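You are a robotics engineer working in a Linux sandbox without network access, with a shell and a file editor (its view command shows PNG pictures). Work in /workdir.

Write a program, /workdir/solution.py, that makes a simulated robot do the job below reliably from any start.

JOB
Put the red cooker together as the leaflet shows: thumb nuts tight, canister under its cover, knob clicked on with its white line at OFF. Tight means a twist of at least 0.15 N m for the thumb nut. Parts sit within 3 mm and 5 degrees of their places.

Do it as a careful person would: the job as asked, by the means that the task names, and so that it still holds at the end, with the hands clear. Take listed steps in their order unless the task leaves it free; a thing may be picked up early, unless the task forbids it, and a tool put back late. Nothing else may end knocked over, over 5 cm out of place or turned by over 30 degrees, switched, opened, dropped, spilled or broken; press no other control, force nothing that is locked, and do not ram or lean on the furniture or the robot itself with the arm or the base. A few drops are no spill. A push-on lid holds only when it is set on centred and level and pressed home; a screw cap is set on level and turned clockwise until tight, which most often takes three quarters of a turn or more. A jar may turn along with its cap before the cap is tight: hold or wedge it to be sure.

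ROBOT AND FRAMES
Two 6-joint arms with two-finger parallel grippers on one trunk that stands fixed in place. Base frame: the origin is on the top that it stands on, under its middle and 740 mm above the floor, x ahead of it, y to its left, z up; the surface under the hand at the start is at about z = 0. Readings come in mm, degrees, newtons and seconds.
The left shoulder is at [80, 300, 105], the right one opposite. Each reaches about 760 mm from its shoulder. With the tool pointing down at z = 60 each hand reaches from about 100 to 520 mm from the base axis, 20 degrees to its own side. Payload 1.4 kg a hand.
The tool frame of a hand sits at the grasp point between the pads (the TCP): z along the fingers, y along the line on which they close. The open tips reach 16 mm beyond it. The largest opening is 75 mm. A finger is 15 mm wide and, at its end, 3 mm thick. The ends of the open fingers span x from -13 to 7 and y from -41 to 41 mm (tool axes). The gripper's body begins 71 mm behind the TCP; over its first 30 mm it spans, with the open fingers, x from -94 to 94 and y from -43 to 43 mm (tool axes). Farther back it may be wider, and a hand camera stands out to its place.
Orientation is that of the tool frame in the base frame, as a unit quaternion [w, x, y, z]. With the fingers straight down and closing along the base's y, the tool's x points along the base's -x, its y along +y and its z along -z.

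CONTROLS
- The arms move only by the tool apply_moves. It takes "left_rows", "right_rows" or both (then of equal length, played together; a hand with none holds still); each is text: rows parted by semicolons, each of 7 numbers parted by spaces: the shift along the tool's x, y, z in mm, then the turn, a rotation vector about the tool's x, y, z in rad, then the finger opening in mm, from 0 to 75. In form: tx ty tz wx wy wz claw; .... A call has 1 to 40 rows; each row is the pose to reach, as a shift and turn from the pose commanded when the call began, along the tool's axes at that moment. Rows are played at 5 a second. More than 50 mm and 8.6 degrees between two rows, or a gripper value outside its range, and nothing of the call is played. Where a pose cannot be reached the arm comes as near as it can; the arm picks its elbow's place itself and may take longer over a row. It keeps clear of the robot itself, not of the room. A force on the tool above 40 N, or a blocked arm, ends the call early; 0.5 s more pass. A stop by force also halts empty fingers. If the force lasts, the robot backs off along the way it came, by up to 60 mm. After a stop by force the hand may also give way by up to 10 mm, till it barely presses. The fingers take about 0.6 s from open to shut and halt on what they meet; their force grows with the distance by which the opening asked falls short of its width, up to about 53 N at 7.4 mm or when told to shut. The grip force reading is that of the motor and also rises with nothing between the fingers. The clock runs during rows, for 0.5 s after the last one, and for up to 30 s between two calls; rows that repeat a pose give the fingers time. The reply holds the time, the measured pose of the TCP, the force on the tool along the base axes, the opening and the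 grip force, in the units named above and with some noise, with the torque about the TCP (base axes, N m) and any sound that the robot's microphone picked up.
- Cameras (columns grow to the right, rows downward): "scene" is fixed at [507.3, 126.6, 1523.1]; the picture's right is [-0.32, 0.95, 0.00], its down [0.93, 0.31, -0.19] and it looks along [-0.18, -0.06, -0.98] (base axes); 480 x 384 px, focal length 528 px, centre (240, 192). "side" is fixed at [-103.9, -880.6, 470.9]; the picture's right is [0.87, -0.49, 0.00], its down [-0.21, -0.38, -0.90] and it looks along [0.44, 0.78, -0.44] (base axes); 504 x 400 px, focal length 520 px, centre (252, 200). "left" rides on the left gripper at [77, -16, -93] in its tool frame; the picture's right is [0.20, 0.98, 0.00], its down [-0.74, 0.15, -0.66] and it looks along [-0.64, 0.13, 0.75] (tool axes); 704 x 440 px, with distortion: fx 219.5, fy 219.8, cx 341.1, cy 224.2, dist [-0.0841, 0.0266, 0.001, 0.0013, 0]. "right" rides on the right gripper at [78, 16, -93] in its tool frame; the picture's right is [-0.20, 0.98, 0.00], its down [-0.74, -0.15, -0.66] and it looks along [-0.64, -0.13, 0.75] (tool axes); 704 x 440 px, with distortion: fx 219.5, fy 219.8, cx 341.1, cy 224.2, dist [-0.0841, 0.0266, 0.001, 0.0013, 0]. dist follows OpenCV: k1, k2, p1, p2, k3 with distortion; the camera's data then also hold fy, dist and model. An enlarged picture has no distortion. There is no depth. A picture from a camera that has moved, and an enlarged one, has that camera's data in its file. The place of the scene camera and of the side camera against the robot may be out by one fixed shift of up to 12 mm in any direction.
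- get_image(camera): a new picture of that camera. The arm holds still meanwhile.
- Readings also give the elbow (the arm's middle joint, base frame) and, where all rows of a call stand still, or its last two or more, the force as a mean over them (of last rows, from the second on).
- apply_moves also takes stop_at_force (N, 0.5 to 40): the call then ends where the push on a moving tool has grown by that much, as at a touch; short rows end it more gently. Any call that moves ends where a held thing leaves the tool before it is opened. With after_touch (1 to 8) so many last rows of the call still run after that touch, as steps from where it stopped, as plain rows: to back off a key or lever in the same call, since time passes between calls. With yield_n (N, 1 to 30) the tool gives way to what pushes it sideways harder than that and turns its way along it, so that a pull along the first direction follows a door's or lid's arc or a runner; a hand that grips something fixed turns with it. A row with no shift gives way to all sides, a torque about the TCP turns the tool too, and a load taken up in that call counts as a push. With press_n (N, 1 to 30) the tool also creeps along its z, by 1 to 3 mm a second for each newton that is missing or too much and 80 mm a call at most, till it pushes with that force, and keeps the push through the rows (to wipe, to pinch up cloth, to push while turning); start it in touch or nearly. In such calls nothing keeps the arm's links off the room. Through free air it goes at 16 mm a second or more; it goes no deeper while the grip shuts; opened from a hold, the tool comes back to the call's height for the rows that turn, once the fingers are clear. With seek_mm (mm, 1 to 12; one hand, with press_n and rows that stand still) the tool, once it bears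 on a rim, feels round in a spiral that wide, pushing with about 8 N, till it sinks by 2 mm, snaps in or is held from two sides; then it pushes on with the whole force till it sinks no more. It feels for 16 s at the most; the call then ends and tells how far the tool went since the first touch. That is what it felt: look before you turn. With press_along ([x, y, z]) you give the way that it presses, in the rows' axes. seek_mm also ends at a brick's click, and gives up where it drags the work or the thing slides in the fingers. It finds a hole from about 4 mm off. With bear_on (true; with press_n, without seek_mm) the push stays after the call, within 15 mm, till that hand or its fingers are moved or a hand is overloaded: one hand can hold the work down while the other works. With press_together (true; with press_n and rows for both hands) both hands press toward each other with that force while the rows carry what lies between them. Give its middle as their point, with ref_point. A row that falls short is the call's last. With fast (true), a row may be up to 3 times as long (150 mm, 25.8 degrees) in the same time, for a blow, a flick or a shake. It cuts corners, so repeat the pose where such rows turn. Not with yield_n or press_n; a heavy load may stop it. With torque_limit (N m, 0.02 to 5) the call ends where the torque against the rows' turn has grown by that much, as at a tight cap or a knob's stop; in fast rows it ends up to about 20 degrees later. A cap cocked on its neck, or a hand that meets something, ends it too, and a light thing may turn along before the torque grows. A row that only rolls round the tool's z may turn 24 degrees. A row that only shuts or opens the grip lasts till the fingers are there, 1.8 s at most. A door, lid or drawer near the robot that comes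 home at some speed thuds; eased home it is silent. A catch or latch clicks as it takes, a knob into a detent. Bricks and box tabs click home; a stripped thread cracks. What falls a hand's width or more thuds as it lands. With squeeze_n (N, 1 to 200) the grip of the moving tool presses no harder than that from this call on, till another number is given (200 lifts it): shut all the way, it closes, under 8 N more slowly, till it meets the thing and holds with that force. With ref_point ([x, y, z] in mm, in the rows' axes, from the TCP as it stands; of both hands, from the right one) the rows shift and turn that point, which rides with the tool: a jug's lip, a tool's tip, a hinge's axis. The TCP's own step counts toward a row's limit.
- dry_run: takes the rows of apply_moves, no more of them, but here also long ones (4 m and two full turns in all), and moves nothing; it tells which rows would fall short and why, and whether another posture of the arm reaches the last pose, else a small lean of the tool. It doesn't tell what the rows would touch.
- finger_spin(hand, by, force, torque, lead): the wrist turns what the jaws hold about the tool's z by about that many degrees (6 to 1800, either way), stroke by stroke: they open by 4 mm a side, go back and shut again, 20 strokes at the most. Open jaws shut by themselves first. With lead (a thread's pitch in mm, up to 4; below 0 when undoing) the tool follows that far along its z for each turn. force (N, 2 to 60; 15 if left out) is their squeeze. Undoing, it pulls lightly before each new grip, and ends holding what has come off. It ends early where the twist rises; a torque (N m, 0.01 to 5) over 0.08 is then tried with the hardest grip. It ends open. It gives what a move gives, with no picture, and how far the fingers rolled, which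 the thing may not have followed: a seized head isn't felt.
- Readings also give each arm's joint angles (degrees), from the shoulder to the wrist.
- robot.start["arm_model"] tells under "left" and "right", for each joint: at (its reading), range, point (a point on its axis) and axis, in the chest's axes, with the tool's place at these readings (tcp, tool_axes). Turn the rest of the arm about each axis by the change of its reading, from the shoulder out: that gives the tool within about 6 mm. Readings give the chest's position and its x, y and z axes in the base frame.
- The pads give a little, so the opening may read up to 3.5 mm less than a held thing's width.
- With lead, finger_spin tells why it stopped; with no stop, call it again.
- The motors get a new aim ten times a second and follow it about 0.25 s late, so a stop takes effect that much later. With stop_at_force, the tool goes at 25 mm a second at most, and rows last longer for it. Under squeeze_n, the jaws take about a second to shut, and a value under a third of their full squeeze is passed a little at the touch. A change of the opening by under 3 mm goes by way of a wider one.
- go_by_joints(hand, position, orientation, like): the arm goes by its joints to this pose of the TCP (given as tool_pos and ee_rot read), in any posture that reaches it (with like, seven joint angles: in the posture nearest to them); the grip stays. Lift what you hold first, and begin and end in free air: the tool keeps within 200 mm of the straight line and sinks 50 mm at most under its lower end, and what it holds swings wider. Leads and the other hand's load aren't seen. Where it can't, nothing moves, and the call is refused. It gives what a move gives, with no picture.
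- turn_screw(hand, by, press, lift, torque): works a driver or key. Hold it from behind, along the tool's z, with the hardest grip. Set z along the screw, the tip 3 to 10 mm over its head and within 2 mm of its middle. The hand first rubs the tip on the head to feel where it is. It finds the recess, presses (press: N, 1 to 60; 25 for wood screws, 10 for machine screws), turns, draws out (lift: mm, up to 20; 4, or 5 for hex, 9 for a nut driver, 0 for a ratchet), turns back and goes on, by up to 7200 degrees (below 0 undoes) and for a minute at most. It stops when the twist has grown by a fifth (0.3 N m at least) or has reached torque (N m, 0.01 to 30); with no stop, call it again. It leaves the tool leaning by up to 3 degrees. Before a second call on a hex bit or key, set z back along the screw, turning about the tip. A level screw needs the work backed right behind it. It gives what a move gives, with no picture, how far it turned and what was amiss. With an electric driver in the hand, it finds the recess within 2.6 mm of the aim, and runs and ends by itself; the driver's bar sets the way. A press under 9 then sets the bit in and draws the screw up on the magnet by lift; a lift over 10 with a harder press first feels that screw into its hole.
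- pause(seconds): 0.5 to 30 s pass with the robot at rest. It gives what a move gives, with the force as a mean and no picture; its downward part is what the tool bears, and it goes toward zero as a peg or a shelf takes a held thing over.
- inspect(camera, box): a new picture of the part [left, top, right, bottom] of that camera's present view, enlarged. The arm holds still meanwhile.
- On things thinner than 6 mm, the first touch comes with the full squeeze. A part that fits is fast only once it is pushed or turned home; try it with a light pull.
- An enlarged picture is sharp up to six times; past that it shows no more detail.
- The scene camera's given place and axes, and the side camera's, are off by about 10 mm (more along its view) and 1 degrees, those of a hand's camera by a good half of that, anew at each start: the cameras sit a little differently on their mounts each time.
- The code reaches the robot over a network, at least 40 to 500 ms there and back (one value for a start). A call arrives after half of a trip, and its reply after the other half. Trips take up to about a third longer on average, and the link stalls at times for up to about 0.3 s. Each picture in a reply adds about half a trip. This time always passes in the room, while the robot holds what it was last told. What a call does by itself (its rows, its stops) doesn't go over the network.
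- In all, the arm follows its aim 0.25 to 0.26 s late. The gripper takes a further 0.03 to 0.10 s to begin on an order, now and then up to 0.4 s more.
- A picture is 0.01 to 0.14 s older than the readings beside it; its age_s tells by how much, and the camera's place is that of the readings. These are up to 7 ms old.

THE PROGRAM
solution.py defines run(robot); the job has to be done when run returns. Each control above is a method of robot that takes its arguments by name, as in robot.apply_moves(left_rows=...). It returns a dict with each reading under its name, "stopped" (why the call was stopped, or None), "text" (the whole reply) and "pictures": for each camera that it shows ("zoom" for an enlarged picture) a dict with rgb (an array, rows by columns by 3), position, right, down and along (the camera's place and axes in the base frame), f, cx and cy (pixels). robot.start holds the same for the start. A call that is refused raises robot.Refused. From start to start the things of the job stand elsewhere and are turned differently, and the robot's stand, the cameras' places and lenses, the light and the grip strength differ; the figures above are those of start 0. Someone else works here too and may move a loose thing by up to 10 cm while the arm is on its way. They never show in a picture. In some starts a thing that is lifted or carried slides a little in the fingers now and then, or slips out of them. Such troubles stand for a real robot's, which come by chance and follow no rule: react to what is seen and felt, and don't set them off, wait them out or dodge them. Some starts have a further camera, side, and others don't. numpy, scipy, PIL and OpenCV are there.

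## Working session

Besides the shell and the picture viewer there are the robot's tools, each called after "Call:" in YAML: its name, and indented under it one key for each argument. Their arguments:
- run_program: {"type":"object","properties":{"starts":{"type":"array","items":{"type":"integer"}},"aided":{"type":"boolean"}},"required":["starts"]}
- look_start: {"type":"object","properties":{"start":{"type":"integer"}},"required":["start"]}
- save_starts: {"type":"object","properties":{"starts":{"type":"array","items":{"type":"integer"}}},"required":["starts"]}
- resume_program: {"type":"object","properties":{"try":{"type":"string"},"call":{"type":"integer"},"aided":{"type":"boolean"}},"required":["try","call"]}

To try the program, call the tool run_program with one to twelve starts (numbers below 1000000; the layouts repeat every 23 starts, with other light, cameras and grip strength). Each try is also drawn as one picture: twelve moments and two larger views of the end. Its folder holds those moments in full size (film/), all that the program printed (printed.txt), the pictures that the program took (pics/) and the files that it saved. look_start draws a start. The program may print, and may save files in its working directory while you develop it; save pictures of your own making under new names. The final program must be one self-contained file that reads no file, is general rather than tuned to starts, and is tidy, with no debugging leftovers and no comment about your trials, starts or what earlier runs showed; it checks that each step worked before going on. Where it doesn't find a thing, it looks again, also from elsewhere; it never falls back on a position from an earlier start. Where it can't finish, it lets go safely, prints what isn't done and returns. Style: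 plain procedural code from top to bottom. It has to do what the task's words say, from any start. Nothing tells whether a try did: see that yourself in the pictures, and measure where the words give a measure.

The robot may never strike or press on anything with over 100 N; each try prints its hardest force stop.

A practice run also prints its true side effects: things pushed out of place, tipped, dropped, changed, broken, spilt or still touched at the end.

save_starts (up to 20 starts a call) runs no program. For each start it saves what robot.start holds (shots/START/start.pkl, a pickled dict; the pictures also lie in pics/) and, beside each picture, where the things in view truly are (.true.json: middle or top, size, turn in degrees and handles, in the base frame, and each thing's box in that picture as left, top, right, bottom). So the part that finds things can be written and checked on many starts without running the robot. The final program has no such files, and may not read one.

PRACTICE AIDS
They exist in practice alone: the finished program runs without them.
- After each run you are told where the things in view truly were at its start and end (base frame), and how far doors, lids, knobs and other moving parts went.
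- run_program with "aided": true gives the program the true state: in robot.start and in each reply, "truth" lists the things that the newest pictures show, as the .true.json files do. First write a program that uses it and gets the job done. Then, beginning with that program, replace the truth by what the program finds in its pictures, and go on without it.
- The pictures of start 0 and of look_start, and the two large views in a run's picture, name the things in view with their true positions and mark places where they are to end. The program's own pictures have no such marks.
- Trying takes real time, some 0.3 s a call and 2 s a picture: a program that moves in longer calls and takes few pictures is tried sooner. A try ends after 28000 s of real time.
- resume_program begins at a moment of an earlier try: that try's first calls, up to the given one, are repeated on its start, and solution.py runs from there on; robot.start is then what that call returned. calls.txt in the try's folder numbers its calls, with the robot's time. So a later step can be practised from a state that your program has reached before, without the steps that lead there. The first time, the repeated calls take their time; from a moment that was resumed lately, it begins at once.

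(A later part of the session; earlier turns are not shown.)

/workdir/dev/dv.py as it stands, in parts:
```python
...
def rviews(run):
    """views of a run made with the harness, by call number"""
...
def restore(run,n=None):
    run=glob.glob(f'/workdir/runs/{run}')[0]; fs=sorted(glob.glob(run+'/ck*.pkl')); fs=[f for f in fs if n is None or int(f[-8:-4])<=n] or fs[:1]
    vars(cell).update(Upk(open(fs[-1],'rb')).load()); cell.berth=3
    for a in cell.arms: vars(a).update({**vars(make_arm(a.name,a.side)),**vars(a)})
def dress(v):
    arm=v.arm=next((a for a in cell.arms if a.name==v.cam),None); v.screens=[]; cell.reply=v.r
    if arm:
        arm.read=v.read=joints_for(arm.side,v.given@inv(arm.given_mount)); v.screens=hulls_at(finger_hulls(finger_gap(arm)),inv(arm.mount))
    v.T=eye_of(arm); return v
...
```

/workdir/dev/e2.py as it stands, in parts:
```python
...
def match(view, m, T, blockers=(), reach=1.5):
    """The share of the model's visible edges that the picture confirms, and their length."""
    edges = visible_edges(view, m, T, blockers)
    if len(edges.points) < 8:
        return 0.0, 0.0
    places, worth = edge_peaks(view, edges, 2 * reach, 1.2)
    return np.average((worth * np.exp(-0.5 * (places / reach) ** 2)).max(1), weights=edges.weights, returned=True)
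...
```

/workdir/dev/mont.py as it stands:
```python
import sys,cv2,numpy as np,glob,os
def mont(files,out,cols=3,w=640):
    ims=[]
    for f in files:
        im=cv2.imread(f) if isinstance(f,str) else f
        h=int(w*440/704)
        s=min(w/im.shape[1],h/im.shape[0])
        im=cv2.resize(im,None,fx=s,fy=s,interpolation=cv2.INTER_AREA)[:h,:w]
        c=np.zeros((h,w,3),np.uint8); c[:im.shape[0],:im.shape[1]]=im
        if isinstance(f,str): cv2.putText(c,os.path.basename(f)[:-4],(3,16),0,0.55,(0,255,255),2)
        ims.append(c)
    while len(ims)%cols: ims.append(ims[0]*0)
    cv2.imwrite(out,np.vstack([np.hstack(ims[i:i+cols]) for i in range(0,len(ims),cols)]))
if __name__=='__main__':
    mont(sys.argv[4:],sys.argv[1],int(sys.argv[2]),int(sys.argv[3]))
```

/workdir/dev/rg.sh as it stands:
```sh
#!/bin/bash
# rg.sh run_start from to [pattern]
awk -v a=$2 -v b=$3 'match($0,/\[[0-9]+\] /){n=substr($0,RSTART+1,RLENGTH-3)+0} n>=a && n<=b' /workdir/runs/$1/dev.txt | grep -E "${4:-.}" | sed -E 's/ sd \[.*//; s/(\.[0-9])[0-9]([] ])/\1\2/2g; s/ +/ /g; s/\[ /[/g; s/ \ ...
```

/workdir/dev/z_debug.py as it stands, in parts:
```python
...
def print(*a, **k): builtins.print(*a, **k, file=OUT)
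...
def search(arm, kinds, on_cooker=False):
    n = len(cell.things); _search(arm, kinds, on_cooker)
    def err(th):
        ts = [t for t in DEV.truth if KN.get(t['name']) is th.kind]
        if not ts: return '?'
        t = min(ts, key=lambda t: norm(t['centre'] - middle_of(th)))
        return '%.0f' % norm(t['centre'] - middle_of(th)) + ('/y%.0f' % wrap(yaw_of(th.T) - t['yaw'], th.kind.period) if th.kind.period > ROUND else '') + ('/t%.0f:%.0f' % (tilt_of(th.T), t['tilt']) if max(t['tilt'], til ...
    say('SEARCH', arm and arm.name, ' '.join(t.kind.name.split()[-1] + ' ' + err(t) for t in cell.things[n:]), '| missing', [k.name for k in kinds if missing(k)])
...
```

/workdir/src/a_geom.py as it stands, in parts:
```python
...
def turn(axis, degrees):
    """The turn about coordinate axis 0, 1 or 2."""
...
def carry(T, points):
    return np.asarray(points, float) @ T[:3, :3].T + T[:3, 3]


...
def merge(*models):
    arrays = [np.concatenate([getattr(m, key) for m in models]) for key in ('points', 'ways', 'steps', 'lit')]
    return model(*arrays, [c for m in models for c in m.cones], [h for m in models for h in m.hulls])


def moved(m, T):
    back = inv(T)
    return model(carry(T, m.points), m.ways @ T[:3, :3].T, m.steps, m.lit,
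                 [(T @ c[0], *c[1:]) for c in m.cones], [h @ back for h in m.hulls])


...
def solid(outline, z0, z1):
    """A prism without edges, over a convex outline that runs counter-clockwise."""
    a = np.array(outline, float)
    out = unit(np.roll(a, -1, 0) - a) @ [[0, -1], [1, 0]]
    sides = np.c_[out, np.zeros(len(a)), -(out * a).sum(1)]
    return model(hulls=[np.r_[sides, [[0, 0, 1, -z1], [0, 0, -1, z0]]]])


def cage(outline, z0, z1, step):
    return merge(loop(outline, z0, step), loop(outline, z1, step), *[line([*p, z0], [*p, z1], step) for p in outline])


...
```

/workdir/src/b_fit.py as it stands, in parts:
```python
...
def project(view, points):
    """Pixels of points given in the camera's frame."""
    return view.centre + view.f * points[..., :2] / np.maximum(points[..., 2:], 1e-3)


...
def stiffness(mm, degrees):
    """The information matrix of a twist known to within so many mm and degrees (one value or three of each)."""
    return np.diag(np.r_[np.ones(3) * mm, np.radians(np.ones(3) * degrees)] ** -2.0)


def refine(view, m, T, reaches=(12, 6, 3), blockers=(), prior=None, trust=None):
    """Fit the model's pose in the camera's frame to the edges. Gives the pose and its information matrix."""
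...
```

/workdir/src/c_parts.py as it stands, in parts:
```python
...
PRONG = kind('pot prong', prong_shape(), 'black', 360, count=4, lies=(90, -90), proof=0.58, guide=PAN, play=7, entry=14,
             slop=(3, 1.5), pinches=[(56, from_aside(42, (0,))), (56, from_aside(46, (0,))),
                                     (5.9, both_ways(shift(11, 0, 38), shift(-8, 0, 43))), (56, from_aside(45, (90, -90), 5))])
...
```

```bash
cd /workdir && W=200 dev/rg.sh 026_start58 576 680 | head -120
```

```text
[576] sits 0.61 d [-0.0 0.0 0.0] a [0.0 0.1 -0.3]
[576] sits 0.65 d [2.3 1.2 -1.3] a [0.5 -0.8 -0.9]
[576] off_seat [0.03 0.1 0.3] [-0.0 0.0 0.0 0.0 0.1 -0.3] [([453.0, 74.0, 89.0], -1.0, 0)]
[576] TRUE [([387.0, 26.0, 42.0], -90.0, 0, {}), ([272.0, -187.0, 34.0], 180.0, 0, {}), ([272.0, -234.0, 34.0], 180.0, 0, {}), ([453.0, 74.0, 89.0], -1.0, 0, {}), ([272.0, -328.0, 34.0], 180.0, 0, {})
[576] PLAN pot prong right cost 1.2 from [274.79 -235.1 3.4] tilt 0 to [325.0 78.2 63.] seated True lean 20 w 56.0 t=1712 cpu=225
[579] look_at 0.74 d [-3.1 2.0 4.0] a [-1.9 -0.4 0.6]
[582] look_at 0.66 d [-0.2 -0.5 -0.2] a [-0.8 -0.2 -0.0]
[585] sink left -1.0 [-2.5, -1.0, -0.1] [-0.45 -0.3]
[586] gap 0 -> 55.4 57.6
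[588] look_in_hand 0.66 d [-0.0 -1.3 0.7] a [0.7 -0.2 -0.0]
[588] look_in_hand 0.68 d [0.0 -1.3 0.4] a [2.0 -0.0 -0.1]
[588] look_in_hand 0.68 d [0.0 -1.2 0.2] a [2.4 -0.1 -0.2]
[590] look_at_cooker 0.62 d [-1.7 -4.2 -0.3] a [-0.8 0.5 -0.3]
[591] look_in_hand 0.53 d [0.8 -0.1 1.5] a [0.5 -0.2 0.0]
[591] look_in_hand 0.61 d [1.1 -0.0 0.9] a [2.6 0.2 -0.3]
[591] look_in_hand 0.61 d [1.2 0.0 0.6] a [3.2 0.4 -0.9]
[591] look_at_seat 0.71 d [-0.2 1.3 0.0] a [0. -0. -0.]
[594] look_at_cooker 0.63 d [-0.0 -1.0 1.2] a [0.0 -0.3 -0.2]
[595] look_in_hand 0.48 d [-0.3 -0.1 0.5] a [0.3 -0.2 -0.0]
[595] look_in_hand 0.65 d [-0.1 -2.6 0.5] a [4.1 -0.2 -0.2]
[595] look_in_hand 0.67 d [-0.1 -2.4 0.1] a [4.9 -0.1 -0.6]
[595] look_at_seat 0.69 d [-0.0 0.6 0.0] a [0. -0. -0.]
[598] swoop [0.07 0.1 -0.1 -0.1 -0.2 0.2]
[600] sink left 14.7 [3.6, 1.4, 11.1] [-1.79 -0.2]
[601] look_at_cooker 0.65 d [-2.0 0.5 -2.1] a [0.1 -0.1 0.3]
[602] look_in_hand 0.51 d [-0.0 -0.0 0.0] a [0.3 0. 0.0]
[602] look_in_hand 0.62 d [-0.0 -1.8 0.0] a [2.1 -0. 0.2]
[602] look_in_hand 0.62 d [-0.0 -1.7 -0.0] a [2.4 -0.0 0.2]
[602] off_seat [1.02 15.0 1.5] [0.1 1.6 14.7 1.4 -0.3 -0.0] [([321.0, 75.0, 103.0], 179.0, 2)]
[606] look_at_cooker 0.61 d [-0.8 0.1 -0.2] a [-0.0 -0.1 0.1]
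[607] look_in_hand 0.50 d [-0.0 0.1 0.0] a [0.0 0.0 0.]
[607] look_in_hand 0.51 d [-0.2 2.0 -0.5] a [-0.1 -0.1 0.1]
[607] look_in_hand 0.67 d [-0.3 -9.6 1.2] a [19.3 0.0 -1.0]
[607] look_at_seat 0.71 d [-0.0 0.6 0.0] a [-0. -0. -0.]
[608] swoop [-0.3 -0.24 0.1 -0.1 0.1 0.0]
[610] sink left 15.3 [4.2, 3.1, 7.0] [-1.07 0.5]
[611] look_at_cooker 0.64 d [-1.1 -0.4 -0.9] a [0.1 -0.0 0.2]
[612] look_in_hand 0.50 d [-0.0 0.1 0.0] a [-0.0 -0.0 -0.0]
[612] look_in_hand 0.59 d [-0. 3.2 0.9] a [-5.9 -0.0 -0.2]
[612] look_in_hand 0.61 d [-0.4 -2.8 -1.1] a [19.6 -0.1 -0.1]
[612] off_seat [0.89 14.9 0.7] [0.1 -1.2 14.7 -0.7 -0.3 -0.0] [([321.0, 77.0, 103.0], 179.0, 5)]
[616] look_at_cooker 0.62 d [-1.2 0.1 -0.7] a [0.1 -0.0 0.1]
[617] look_in_hand 0.52 d [0.3 0.1 -0.4] a [0.0 -0.0 -0.0]
[617] look_in_hand 0.54 d [0.3 0.6 -0.6] a [0.0 -0. -0.1]
[617] look_in_hand 0.69 d [-0.3 -10.9 1.0] a [19.2 -0.3 0.8]
[617] look_at_seat 0.70 d [0.2 0.3 0.0] a [-0. -0. -0.]
[622] swoop [1.2 -1.26 1.0 0.2 0.3 0.0]
[623] sink left 15.8 [4.0, 3.1, 10.1] [-0.53 -0.2]
[624] look_at_cooker 0.63 d [-0.0 -0.9 -0.8] a [0.1 0.0 0.0]
[625] look_in_hand 0.48 d [0.0 0.1 0.1] a [0.0 -0.0 0.0]
[625] look_in_hand 0.55 d [0.2 2.8 1.2] a [-6.2 0.1 -0.5]
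[625] look_in_hand 0.61 d [-0.6 -2.8 -1.0] a [19.5 0.1 -1.2]
[625] off_seat [2.82 15.0 0.5] [-2.7 -0.9 14.9 -0.5 0.1 0.1] [([324.0, 77.0, 103.0], 179.0, 5)]
[628] look_at_cooker 0.62 d [-0.2 -0.0 -0.0] a [-0.0 0.0 0.0]
[629] look_in_hand 0.52 d [-0.3 0.1 -0.4] a [0.0 0.0 -0.0]
[629] look_in_hand 0.54 d [-0.4 0.7 -0.6] a [0.0 -0.0 0.0]
[629] look_in_hand 0.64 d [-0.2 -9.2 0.5] a [19.4 0.6 -4.2]
[629] look_at_seat 0.68 d [-0.2 1.8 0.0] a [-0. -0. -0.]
[634] swoop [1.21 1.3 0.6 -0.0 0.3 0.0]
[635] sink left 15.6 [2.5, 2.4, 10.3] [-1.45 -0.7]
[636] look_at_cooker 0.64 d [1.2 -3.1 -0.6] a [0.1 0.0 -0.1]
[637] look_in_hand 0.53 d [0.0 0.2 -0.0] a [-0.0 0.0 -0.0]
[637] look_in_hand 0.60 d [0.1 2.9 1.0] a [-6.3 0.0 -0.1]
[637] look_in_hand 0.58 d [0.0 2.7 0.2] a [-3.9 0.1 -0.3]
[637] off_seat [2.57 14.8 0.5] [2.6 -1. 14.6 -0.3 -0.4 0.1] [([319.0, 77.0, 103.0], 179.0, 4)]
[640] look_at_cooker 0.62 d [1.6 -3.1 -0.1] a [0. -0.0 -0.1]
[641] look_in_hand 0.53 d [0.0 0.2 -0.1] a [0.0 0.0 -0.0]
[641] look_in_hand 0.54 d [0.1 0.8 -0.3] a [0.0 0.1 -0.1]
[641] look_in_hand 0.66 d [-1.1 -13.9 2.4] a [19.2 -0.1 0.0]
[641] look_at_seat 0.72 d [-0.0 0.6 0.0] a [-0. -0. -0.]
[646] swoop [0.78 -0.6 -0.5 0.1 -0.0 0.1]
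[648] sink left 16.0 [2.6, 2.2, 9.7] [-1.25 -0.0]
[649] look_at_cooker 0.63 d [-1.7 0.0 -0.8] a [0.1 0.0 0.2]
[650] look_in_hand 0.50 d [0. 0.3 0.0] a [0.0 0.0 0.0]
[650] look_in_hand 0.58 d [0.1 2.7 1.1] a [-6.1 0.1 -0.4]
[650] look_in_hand 0.63 d [-0.5 -4.3 -0.5] a [19.6 0.0 -0.4]
[650] off_seat [1.84 14.9 0.6] [-0.4 -2.0 14.8 -0.6 -0.1 -0.0] [([321.0, 78.0, 103.0], 179.0, 5)]
[653] look_at_cooker 0.63 d [-0.7 0.0 0.8] a [-0. 0.0 0.1]
[654] look_in_hand 0.52 d [0.1 0.2 -0.0] a [0.1 0.0 -0.0]
[654] look_in_hand 0.52 d [-0.0 2.3 -0.6] a [-0.2 0.0 -0.1]
[654] look_in_hand 0.65 d [0.0 -7.9 0.6] a [19.3 -0.0 0.0]
[654] look_at_seat 0.72 d [-0.0 0.4 0.0] a [-0. -0. -0.]
[656] swoop [0.06 0.2 0.3 0.0 0.0 -0.0]
[658] sink left 15.5 [2.4, 2.1, 11.3] [-0.73 -0.4]
[659] look_at_cooker 0.65 d [0.7 -1.2 -1.5] a [0.1 -0. -0.0]
[660] look_in_hand 0.52 d [0.1 0.1 -0.0] a [-0.0 0.0 -0.0]
[660] look_in_hand 0.59 d [0.2 2.7 1.] a [-6.0 0.0 -0.3]
[660] look_in_hand 0.61 d [0.2 2.4 -0.2] a [-1.8 0.1 -0.5]
[660] off_seat [4.37 15.2 0.8] [4.1 -1.2 15.0 -0.7 0.2 -0.1] [([317.0, 77.0, 103.0], 179.0, 5)]
[665] look_at_cooker 0.62 d [1.1 -1.3 -0.3] a [0.0 0.0 -0.0]
[666] look_in_hand 0.53 d [-0.0 0.2 -0.0] a [0.0 0.0 -0.0]
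[666] look_in_hand 0.53 d [-0.0 0.5 -0.2] a [0.0 0.1 -0.1]
[666] look_in_hand 0.68 d [-0.6 -11.5 1.6] a [19.4 0.0 -0.8]
[666] look_at_seat 0.70 d [-0.0 0.8 0.0] a [-0. -0. -0.]
[668] swoop [0.26 0.1 0.7 -0.0 0.3 -0.1]
[669] sink left 15.3 [2.4, 2.1, 9.7] [-1.42 -0.0]
[670] look_at_cooker 0.64 d [-1.1 -0.2 -1.2] a [0.2 0.0 0.1]
[671] look_in_hand 0.57 d [-0.0 -0.2 0.1] a [0.1 0. 0.0]
[671] look_in_hand 0.58 d [-0.1 -0.1 0.0] a [0.3 -0.0 0.2]
[671] look_in_hand 0.58 d [-0.1 -0.1 -0.0] a [0.4 -0.1 0.2]
[671] off_seat [3.13 14.9 0.4] [-2.5 1.4 14.8 -0.2 -0.2 0.2] [([324.0, 75.0, 103.0], 179.0, 4)]
[674] look_at_cooker 0.62 d [-1.5 0.5 0.3] a [-0.0 -0.0 0.1]
[675] look_in_hand 0.52 d [0.1 0.2 -0.1] a [0.0 0.0 -0.0]
[675] look_in_hand 0.53 d [0.1 1.0 -0.3] a [0.0 0.1 -0.0]
[675] look_in_hand 0.66 d [0.2 -5.9 -0.1] a [18.7 0.0 -0.3]
[675] look_at_seat 0.72 d [-0.0 0.3 0.0] a [-0. -0. -0.]
[679] swoop [0.03 -0.1 -0.3 0.0 0.0 0.0]
```

```bash
cd /workdir/dev && cat ov2.py; python3 ov2.py 4 480 '026_start58:591.p,591.0,595.0,595.2,617.p,617.0,617.2,625.p,625.0,625.1,625.2,602.p'
```

```text
import sys,pickle,cv2,glob,numpy as np
from mont import mont
# ov2.py cols width run:call.k ... (k-th fit of that call, p = plain)
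ims=[]
for spec in sys.argv[3:]:
    run,calls=spec.split(':'); run=glob.glob(f'/workdir/runs/{run}')[0]
    L=pickle.load(open(run+'/log.pkl','rb'))
    Z=sorted(glob.glob(run+'/pics/*zoom.png'),key=lambda s:int(s.split('/')[-1].split('_')[0])); C=[e[0] for e in L if e[1]=='inspect' and 'refused' not in e[3]]; Z=dict(zip(C,Z[-len(C):]))
    for n in calls.split(','):
        n,k=n.split('.'); n=int(n)
        im=cv2.resize((255*(cv2.imread(Z[n])/255.)**.7).astype(np.uint8),None,fx=2,fy=2,interpolation=cv2.INTER_CUBIC)
        fits=[e for e in L if e[0]==n and e[1]=='fit']; fits=[] if k=='p' else [fits[int(c)] for c in k]
        for e,c in zip(fits,((0,255,0),(255,0,255),(0,255,255))):
            for p in e[3]['px']: cv2.circle(im,tuple(np.round(((p+.5)*2-.5)*4).astype(int).tolist()),7,c,-1,cv2.LINE_AA,2)
        cv2.putText(im,'%s:%d '%(run.split('start')[-1],n)+' '.join('%s %.2f'%(e[2],e[3]['score']) for e in fits),(5,34),0,1.2,(0,255,255),3); ims.append(im)
mont(ims,'/workdir/tmp/a.png',int(sys.argv[1]),int(sys.argv[2]))
```

View /workdir/tmp/a.png

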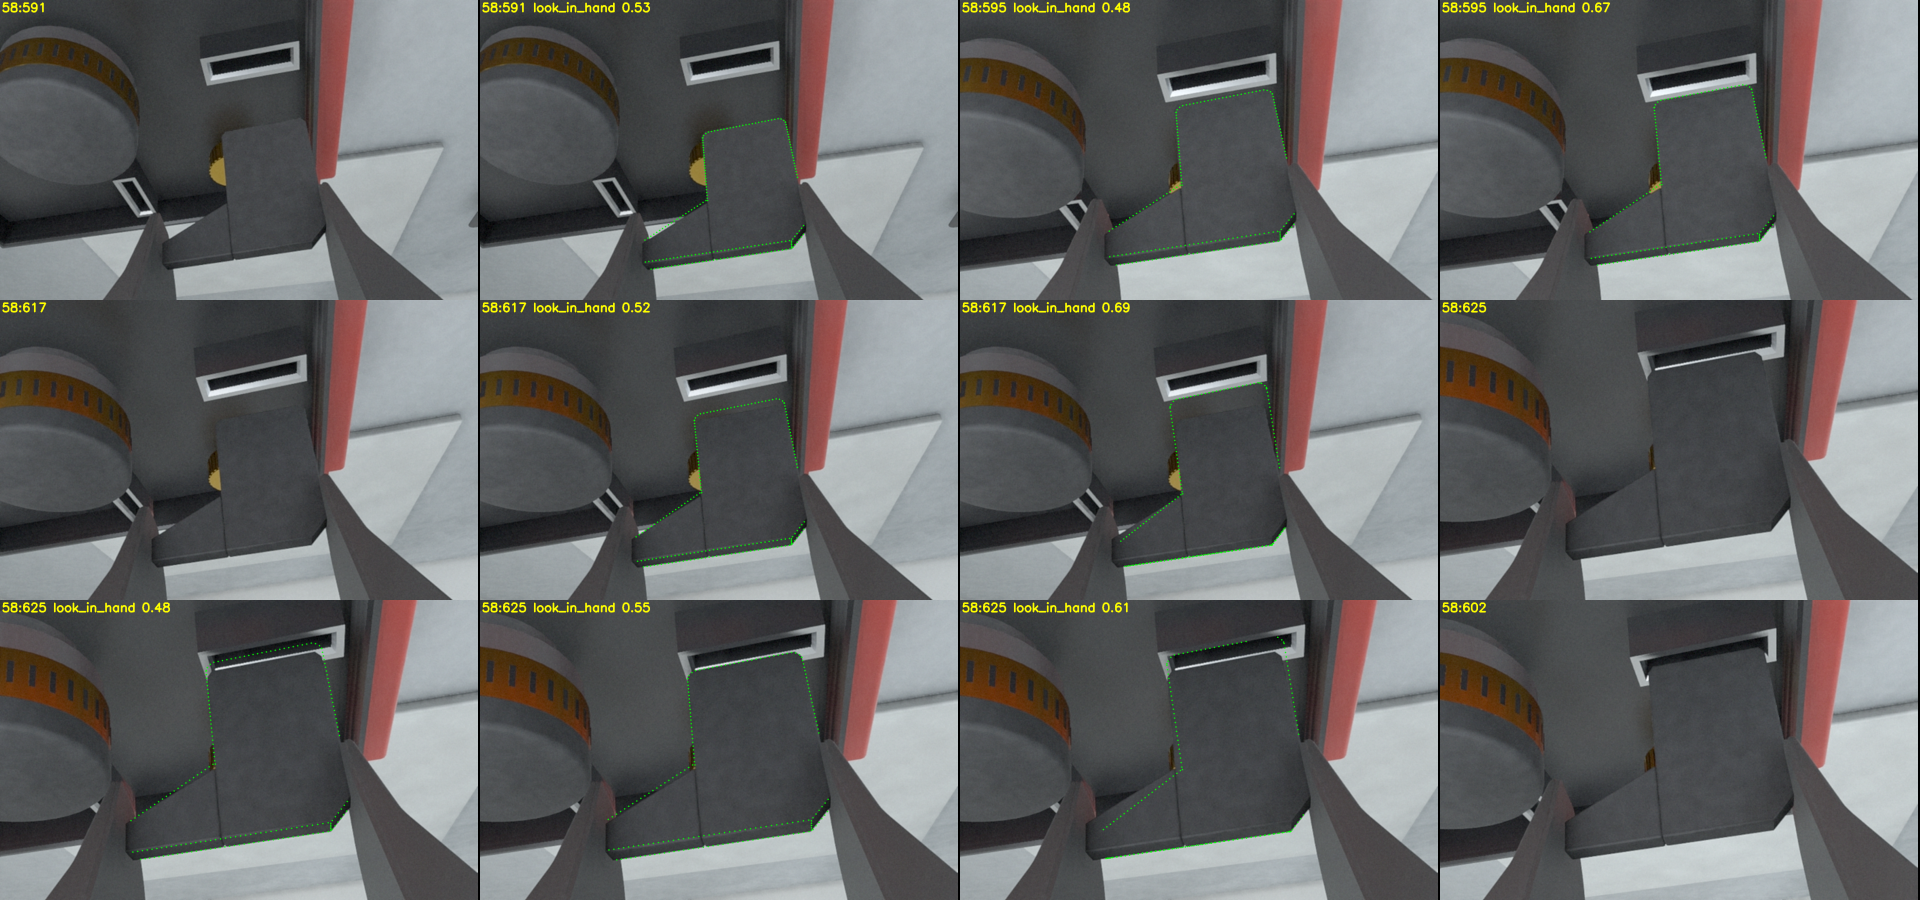

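```bash
cd /workdir/dev && cat > p13.py <<'E'
from dv import *
run=sys.argv[1]; L,V=rviews(run); ns=[int(a) for a in sys.argv[2].split(',')]
ims=[]
ref=None
for n in ns:
    restore(run,n); v=dress(V[n])
    if ref is None:
        f=[e for e in L if e[0]==n and e[1]=='fit'][0][3]; c=carry(f['seen'],PRONG.middle); ref=c[:2]/c[2]
    X,Y=np.meshgrid(np.linspace(-.3,.3,600)+ref[0],np.linspace(-.3,.25,550)+ref[1])
    im=cv2.remap((255*(v.rgb[...,::-1]/255.)**0.55).astype(np.uint8),project(v,np.stack([X,Y,X*0+1],-1)).astype(np.float32),None,cv2.INTER_CUBIC)
    im=np.clip((im.astype(int)-60)*2,0,255).astype(np.uint8)
    for y in range(0,550,50): im[y,::6]=(0,255,255)
    cv2.putText(im,str(n),(5,20),0,.7,(0,255,255),2); ims.append(im)
mont(ims,'/workdir/tmp/a.png',3,600)
E
python3 p13.py 026_start58 588,591,595,602,607,612
```

```text
(no output)
```

View /workdir/tmp/a.png

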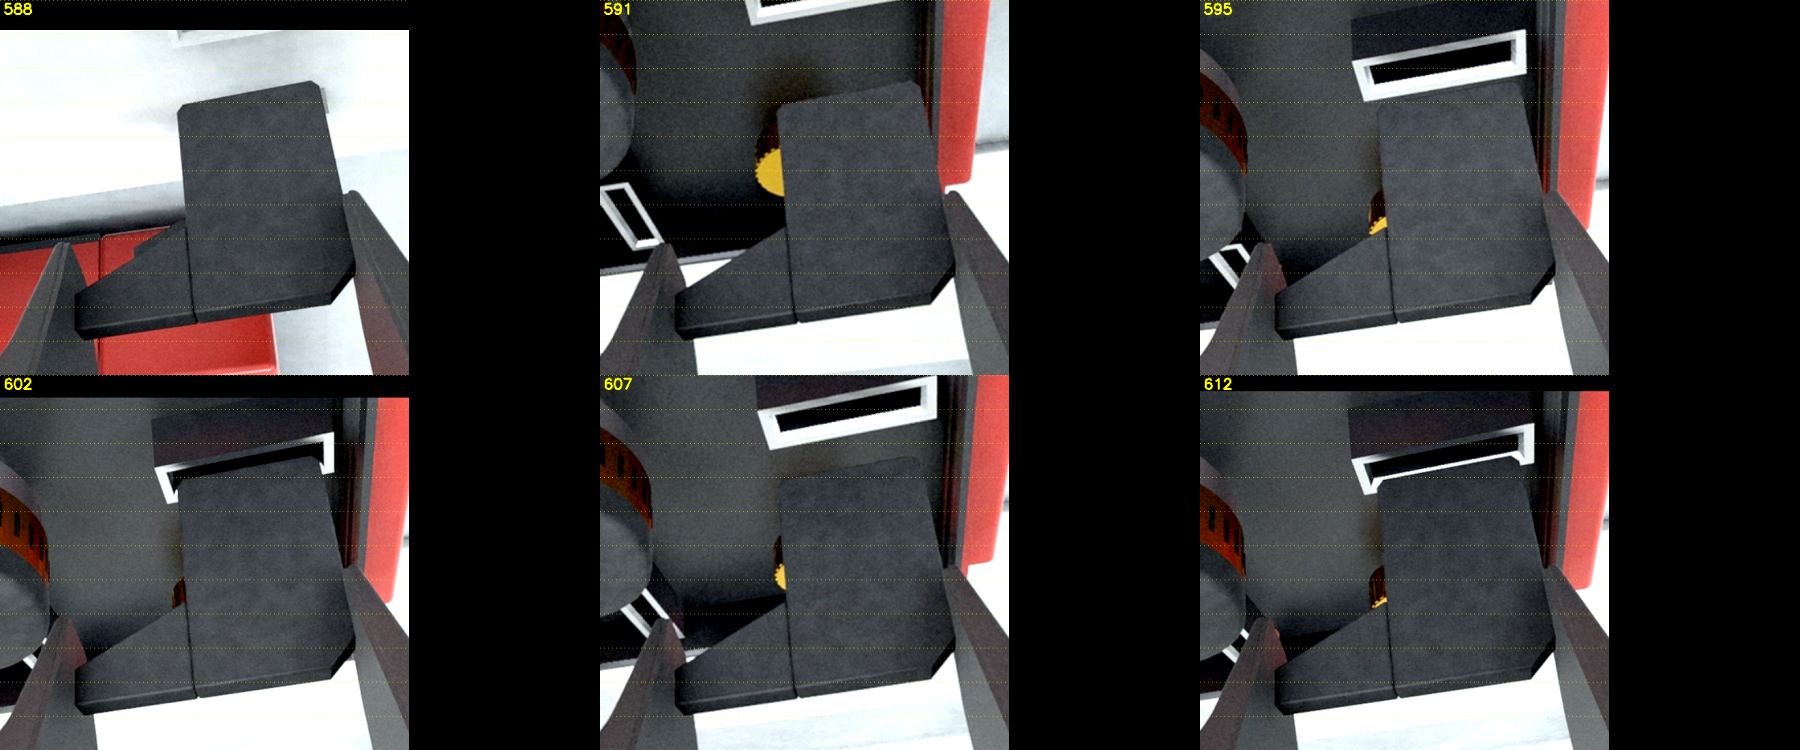

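```bash
cd /workdir/dev && python3 ov2.py 2 950 '026_start58:588.02,602.01,595.03,601.0'
```

```text
(no output)
```

View /workdir/tmp/a.png

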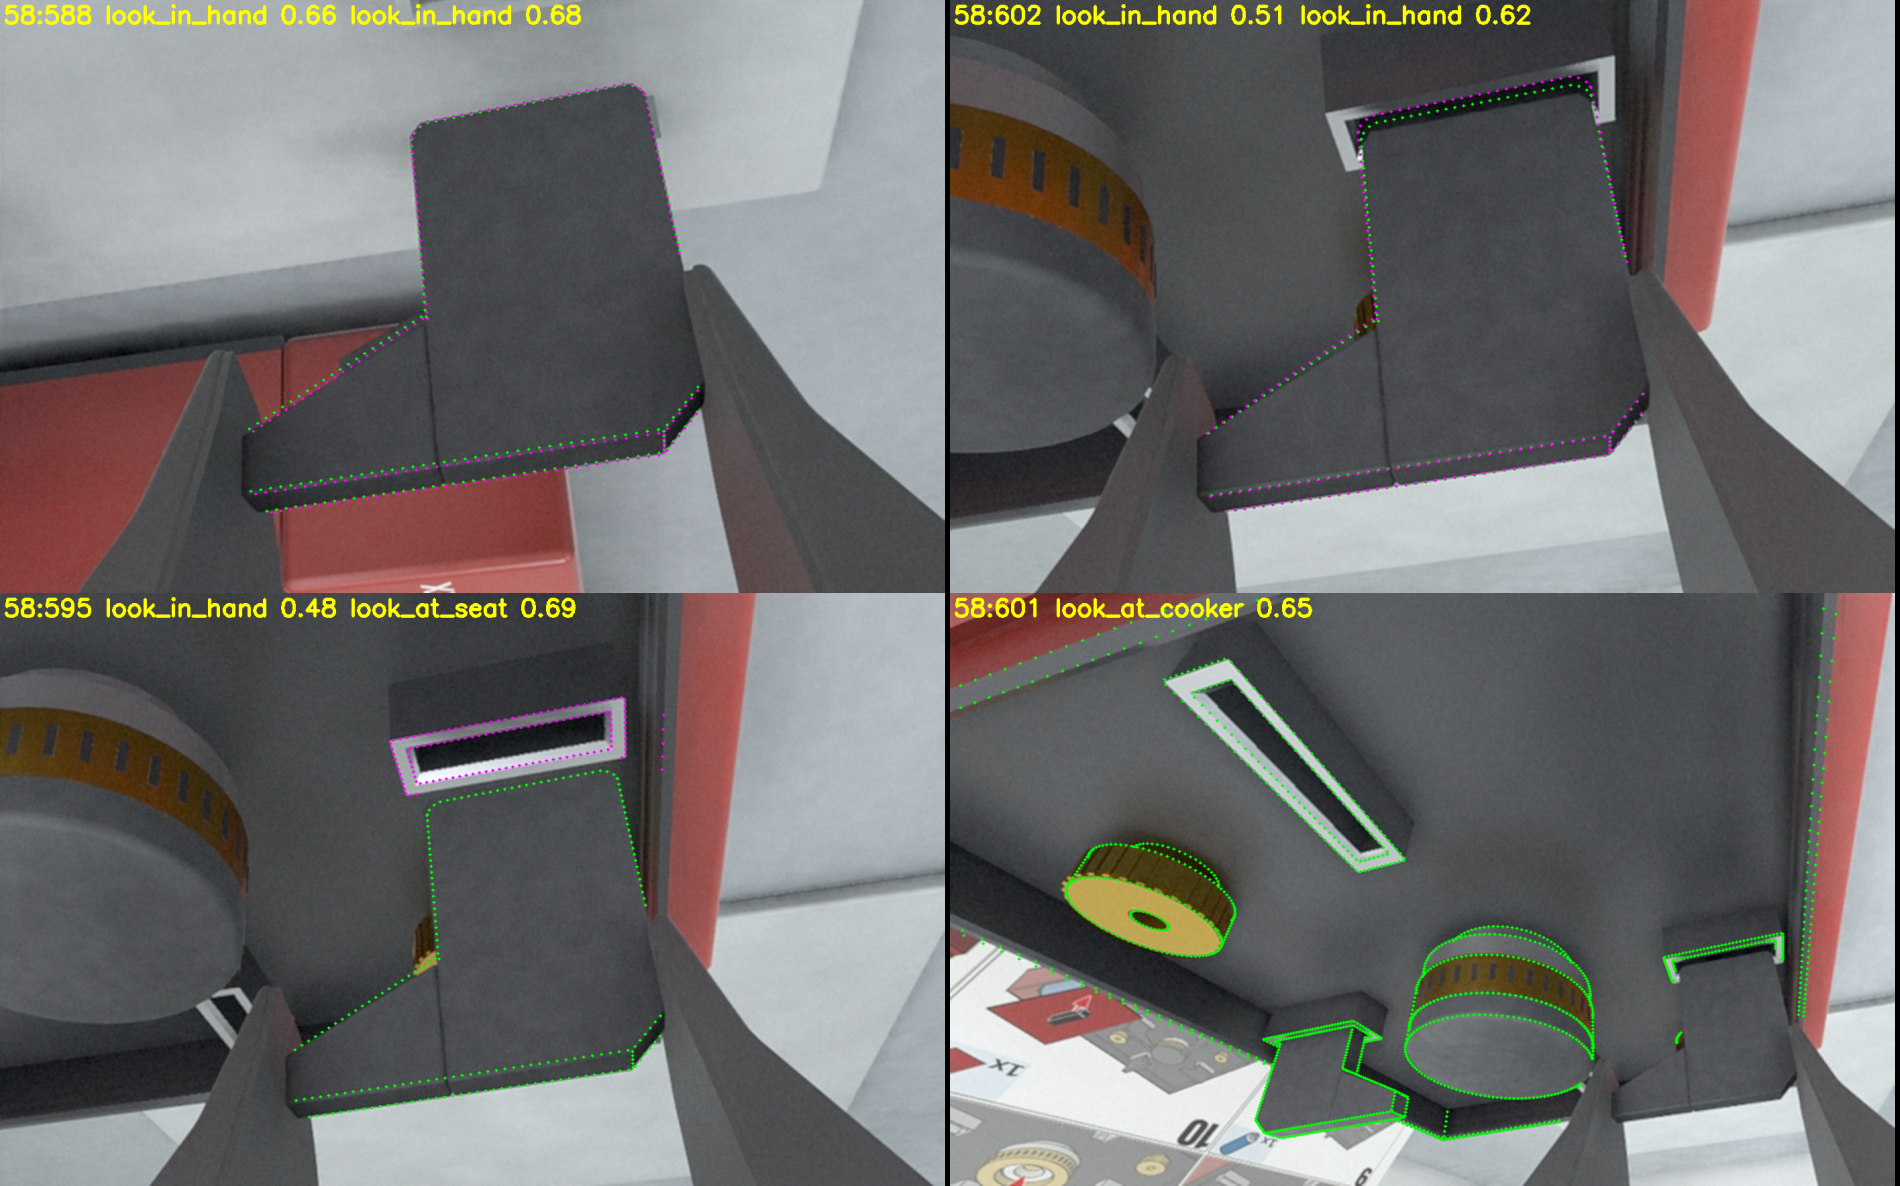

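```bash
cd /workdir/dev && cat > p14.py <<'E'
from dv import *
import re
data=[]
for run in sorted(glob.glob('/workdir/runs/026_*')):
    run=os.path.basename(run); txt=open(f'/workdir/runs/{run}/dev.txt').read().split('\n'); ns=[]; on=False
    for l in txt:
        if 'PLAN' in l: on='pot prong' in l and 'w 56' in l and float(re.search(r'from \[(.*?)\]',l).group(1).split()[2])<30
        if on and 'look_in_hand' in l: ns.append(int(re.match(r'\[(\d+)',l).group(1))); on=False
    if not ns: continue
    L,V=rviews(run)
    for n in ns:
        restore(run,n); v=dress(V[n]); f=[e for e in L if e[0]==n and e[1]=='fit'][1][3]; data.append((v,f['seen']))
    del L,V
print(len(data))
def shape(p):
    o=np.array([(p['xl'],2.1),(p['xl']+1.8,0.3),(25.9,0.3),(27.7,2.1),(27.7,p['zc']),(p['xc'],p['top']),(-27.7,p['top']),(-27.7,p['zt']),(p['xl'],p['zn'])])
    pieces=[solid([*piece,(p['xl'],p['top'])],-p['h'],p['h']) for piece in (o[:6],o[6:])]
    return moved(merge(cage(o,-p['h'],p['h'],1.2),*pieces),turn(0,90))
def sc(p):
    m=shape(p); out=[]
    for v,T in data:
        T2,_=refine(v,m,T,(5,3,2),v.screens,T,stiffness(3,3)); out.append(match(v,m,T2,v.screens)[0])
    return np.mean(out)
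p=dict(xl=-3.7,zc=45.9,xc=21.9,top=51.7,zt=44.2,zn=31.2,h=2.95); best=sc(p); print(best)
for step in (.6,.3,.15):
    for k in p:
        for s in (step,-step):
            while True:
                q=dict(p); q[k]=round(q[k]+s,2); r=sc(q)
                if r>best: best,p=r,q
                else: break
    print(best,p)
E
time python3 p14.py
```

```text
34
0.6889640437130997
0.7678321712079523 {'xl': -4.3, 'zc': 45.3, 'xc': 21.9, 'top': 51.7, 'zt': 43.6, 'zn': 31.8, 'h': 2.95}
0.7850293233265815 {'xl': -4.3, 'zc': 45.6, 'xc': 21.9, 'top': 51.7, 'zt': 43.6, 'zn': 32.1, 'h': 2.65}
0.7963794045625192 {'xl': -4.0, 'zc': 45.6, 'xc': 21.9, 'top': 51.7, 'zt': 43.75, 'zn': 31.95, 'h': 2.65}
real	0m55.483s
user	0m52.571s
sys	0m1.541s
```

```bash
cd /workdir && W=150 dev/rg.sh 026_start60 253 385 | grep -v 'look_in_hand' | head -70;  W=150 dev/rg.sh 026_start60 253 310 look_in_hand
```

```text
[253] sits 0.69 d [-0.8 0.4 0.0] a [0.0 0. -0.]
[253] sits 0.70 d [-0.9 0.4 0.0] a [0.2 0.0 0.0]
[253] off_seat [0.97 0.0 0.0] [-0.1 0.9 0.0 0.0 0. -0.] [([421.0, 11.0, 72.0], 122.0, 0)]
[253] TRUE [([360.0, 26.0, 42.0], -91.0, 0, {}), ([421.0, 11.0, 72.0], 122.0, 0, {}), ([460.0, -495.0, 9.0], -170.0, 0, {})]
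[253] PLAN thumb nut right cost 0.4 from [460.64 -492.7 3.6] tilt 0 to [302.8 137.7 63.] seated True lean 20 w 26 t=1130 cpu=154
[255] look_at 0.77 d [-1.8 -3.5 -4.6] a [-1. 0.1 -0.0]
[255] look_at 0.75 d [0.0 -0.0 -0.1] a [-0.5 0.0 0.]
[258] look_at 0.80 d [-1.1 -1.1 -1.0] a [-0.4 0.1 0.]
[258] look_at 0.78 d [-0.0 -0.0 -0.0] a [-0.6 0.1 0.]
[262] sink left -0.7 [-0.6, 0.6, 1.6] [-0. -0.15]
[263] gap 0 -> 25.0 53.0
[267] look_at_cooker 0.64 d [0.7 -0.1 2.6] a [0.4 -0.6 -0.0]
[268] look_at_seat 0.71 d [-1.1 -0.3 -0.] a [-0. -0. 0.]
[271] look_at_cooker 0.64 d [1.2 0.3 -0.2] a [-0.0 0.0 -0.0]
[272] look_at_seat 0.71 d [-1.1 -0.5 -0.] a [-0. -0. 0.]
[273] swoop [0.27 -0.3 0.5 0.1 -0.0 0.2]
[275] sink left 2.9 [2.8, 6.3, 7.2] [-0.56 -1.4]
[276] look_at_cooker 0.66 d [0.3 0.5 -1.1] a [-0.0 0.1 0.0]
[277] off_seat [1.97 8.7 0.5] [-1.7 0.6 8.5 -0.2 -0.5 -0.2] [([299.0, 134.0, 81.0], -66.0, 1)]
[281] look_at_cooker 0.63 d [0.0 0.6 -1.2] a [0.0 0.1 0.1]
[282] look_at_seat 0.71 d [-1.1 -0.4 -0.] a [-0. -0. -0.]
[286] swoop [0.53 0.3 0.7 -0.1 -0. -0.2]
[288] sink left 3.5 [3.2, 4.6, 8.9] [-1.22 -0.6]
[289] look_at_cooker 0.66 d [0.6 0.4 -0.4] a [-0.1 0.0 -0.0]
[290] off_seat [2.19 8.8 0.7] [-1.3 1.6 8.6 -0.1 -0.7 0.2] [([298.0, 135.0, 81.0], -65.0, 1)]
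[294] look_at_cooker 0.64 d [1.5 0.4 0.0] a [-0.0 0.0 -0.1]
[295] look_at_seat 0.71 d [-1.1 -0.3 0.] a [-0. -0. 0.]
[300] swoop [-0.31 0.3 -0.2 -0.0 -0.1 0.0]
[302] sink left 3.8 [3.0, 5.1, 8.3] [-0.45 -0.1]
[303] look_at_cooker 0.66 d [1.4 -0.2 -0.3] a [-0.1 0.0 -0.1]
[304] off_seat [2.61 8.8 0.7] [-1.3 2.1 8.6 -0.1 -0.7 0.1] [([298.0, 135.0, 81.0], -65.0, 1)]
[308] look_at_cooker 0.64 d [1.8 0.0 -0.2] a [-0.0 -0. -0.1]
[309] look_at_seat 0.69 d [-1.1 -0.4 -0.] a [-0. -0. -0.]
[313] swoop [-0.22 0.0 -0.4 0.1 -0.0 0.0]
[315] sink left 4.3 [3.8, 5.6, 6.1] [-0.85 -0.9]
[316] look_at_cooker 0.66 d [0.2 0.8 0.2] a [-0.1 0.0 0.1]
[317] off_seat [2.66 8.7 0.5] [-1.5 2.0 8.6 -0.1 -0.4 -0.1] [([298.0, 135.0, 81.0], -65.0, 0)]
[321] look_at_cooker 0.64 d [1.2 0.5 0.0] a [-0.0 -0. 0.0]
[322] look_at_seat 0.71 d [-1.1 -0.3 -0.] a [-0. -0. -0.]
[327] swoop [-0.65 0.0 1.1 -0.0 0.0 -0.1]
[329] sink left 3.9 [3.1, 4.7, 8.4] [0.17 -0.8]
[330] look_at_cooker 0.66 d [0.8 0.2 -0.1] a [-0. -0. 0.0]
[331] off_seat [0.96 8.8 0.6] [-0.6 -0.6 8.7 -0.2 -0.6 0.0] [([300.0, 135.0, 81.0], -65.0, 1)]
[335] look_at_cooker 0.64 d [-0.4 1.2 -0.0] a [-0. -0.0 0.1]
[336] look_at_seat 0.74 d [-1.1 -0.4 -0.] a [-0. -0. 0.]
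[340] swoop [-0.35 -0.2 -0.3 -0.1 0.1 0.2]
[342] sink left 4.1 [2.4, 6.4, 8.2] [-0.09 -0.8]
[343] look_at_cooker 0.66 d [2.3 -0.6 -0.0] a [-0.0 0.0 -0.2]
[344] off_seat [2.67 8.7 0.2] [0.5 2.6 8.6 0.0 -0.2 0.] [([298.0, 137.0, 81.0], -65.0, 0)]
[349] look_at_cooker 0.64 d [1.6 0.0 0.1] a [-0.0 0.0 0.0]
[350] look_at_seat 0.71 d [-1.1 -0.3 -0.] a [-0. -0. -0.]
[353] swoop [0.28 0.0 0.6 -0.1 0.0 0.0]
[355] sink left 3.6 [2.6, 5.5, 8.8] [-0.06 -0.4]
[356] look_at_cooker 0.65 d [1.8 -0.3 -0.4] a [-0.0 0.0 -0.2]
[357] off_seat [3.83 8.8 0.6] [-1.5 3.4 8.6 -0.1 -0.5 0.2] [([296.0, 135.0, 81.0], -64.0, 1)]
[362] look_at_cooker 0.64 d [1.9 0. 0.7] a [-0.0 -0.0 -0.1]
[363] look_at_seat 0.65 d [-1.1 -0.4 -0.] a [-0. -0. -0.]
[368] swoop [-1.9 0.31 -1.5 0.0 -0.3 -0.2]
[371] sink left 2.9 [3.1, 4.2, 9.3] [-0.53 -1.5]
[372] look_at_cooker 0.66 d [0.9 0.1 -1.1] a [0.0 0.1 -0.1]
[373] off_seat [3.05 8.7 0.4] [-2.9 0.0 8.6 -0.1 -0.4 0.0] [([299.0, 133.0, 81.0], -64.0, 0)]
[377] look_at_cooker 0.64 d [-0.5 1.3 -0.7] a [-0.0 0.0 0.1]
[378] look_at_seat 0.72 d [-1.1 -0.4 -0.] a [-0. -0. -0.]
[383] swoop [0.36 -0.2 -0.0 0.1 0.0 -0.2]
[385] sink left 4.0 [4.0, 5.3, 7.3] [0.25 -1.4]
[265] look_in_hand 0.84 d [-0.3 -0.3 0.1] a [-0.3 0.0 -0.]
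[265] look_in_hand 0.84 d [-0.4 -0.2 0.1] a [-0.4 0.0 -0.]
[265] look_in_hand 0.84 d [-0.4 -0.2 0.1] a [-0.5 0.0 0.0]
[268] look_in_hand 0.82 d [0.0 -0.4 -0.0] a [-0.2 0.1 -0.]
[268] look_in_hand 0.83 d [0.0 -0.5 0.0] a [-0.3 0.2 -0.]
[268] look_in_hand 0.83 d [0.0 -0.6 0.1] a [-0.3 0.2 0.0]
[272] look_in_hand 0.80 d [0.1 -0.3 -0.1] a [-0.1 0.0 -0.]
[272] look_in_hand 0.80 d [0.1 -0.5 -0.1] a [-0.3 0.1 -0.]
[272] look_in_hand 0.80 d [0.1 -0.5 -0.1] a [-0.3 0.1 -0.]
[277] look_in_hand 0.80 d [0.0 -0.3 -0.1] a [-0.2 -0.1 -0.]
[277] look_in_hand 0.80 d [0.1 -0.3 -0.1] a [-0.3 -0.1 -0.]
[277] look_in_hand 0.80 d [0.1 -0.3 -0.1] a [-0.3 -0.1 -0.0]
[282] look_in_hand 0.80 d [0.0 -0.3 -0.3] a [-0.1 0.0 -0.]
[282] look_in_hand 0.80 d [0.0 -0.4 -0.2] a [-0.3 0.1 0.]
[282] look_in_hand 0.80 d [0.0 -0.5 -0.2] a [-0.3 0.2 0.0]
[290] look_in_hand 0.78 d [0.1 -0.2 -0.0] a [-0.2 -0.1 -0.]
[290] look_in_hand 0.79 d [0.2 -0.3 -0.0] a [-0.3 -0.1 -0.]
[290] look_in_hand 0.79 d [0.1 -0.3 -0.0] a [-0.3 -0.1 0.0]
[295] look_in_hand 0.80 d [0.1 -0.2 -0.1] a [-0.2 0.0 -0.]
[295] look_in_hand 0.80 d [0.1 -0.2 -0.1] a [-0.3 0.1 -0.]
[295] look_in_hand 0.80 d [0.1 -0.3 -0.1] a [-0.3 0.1 0.0]
[304] look_in_hand 0.80 d [0.1 -0.3 -0.0] a [-0.2 -0.1 -0.]
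[304] look_in_hand 0.80 d [0.1 -0.3 -0.0] a [-0.3 -0.1 -0.]
[304] look_in_hand 0.80 d [0.1 -0.4 -0.0] a [-0.3 -0.1 -0.0]
[309] look_in_hand 0.80 d [0.1 -0.4 -0.3] a [-0.2 0.0 -0.]
[309] look_in_hand 0.81 d [0.1 -0.5 -0.3] a [-0.4 0.1 0.]
[309] look_in_hand 0.81 d [0.1 -0.6 -0.2] a [-0.4 0.2 0.0]
```

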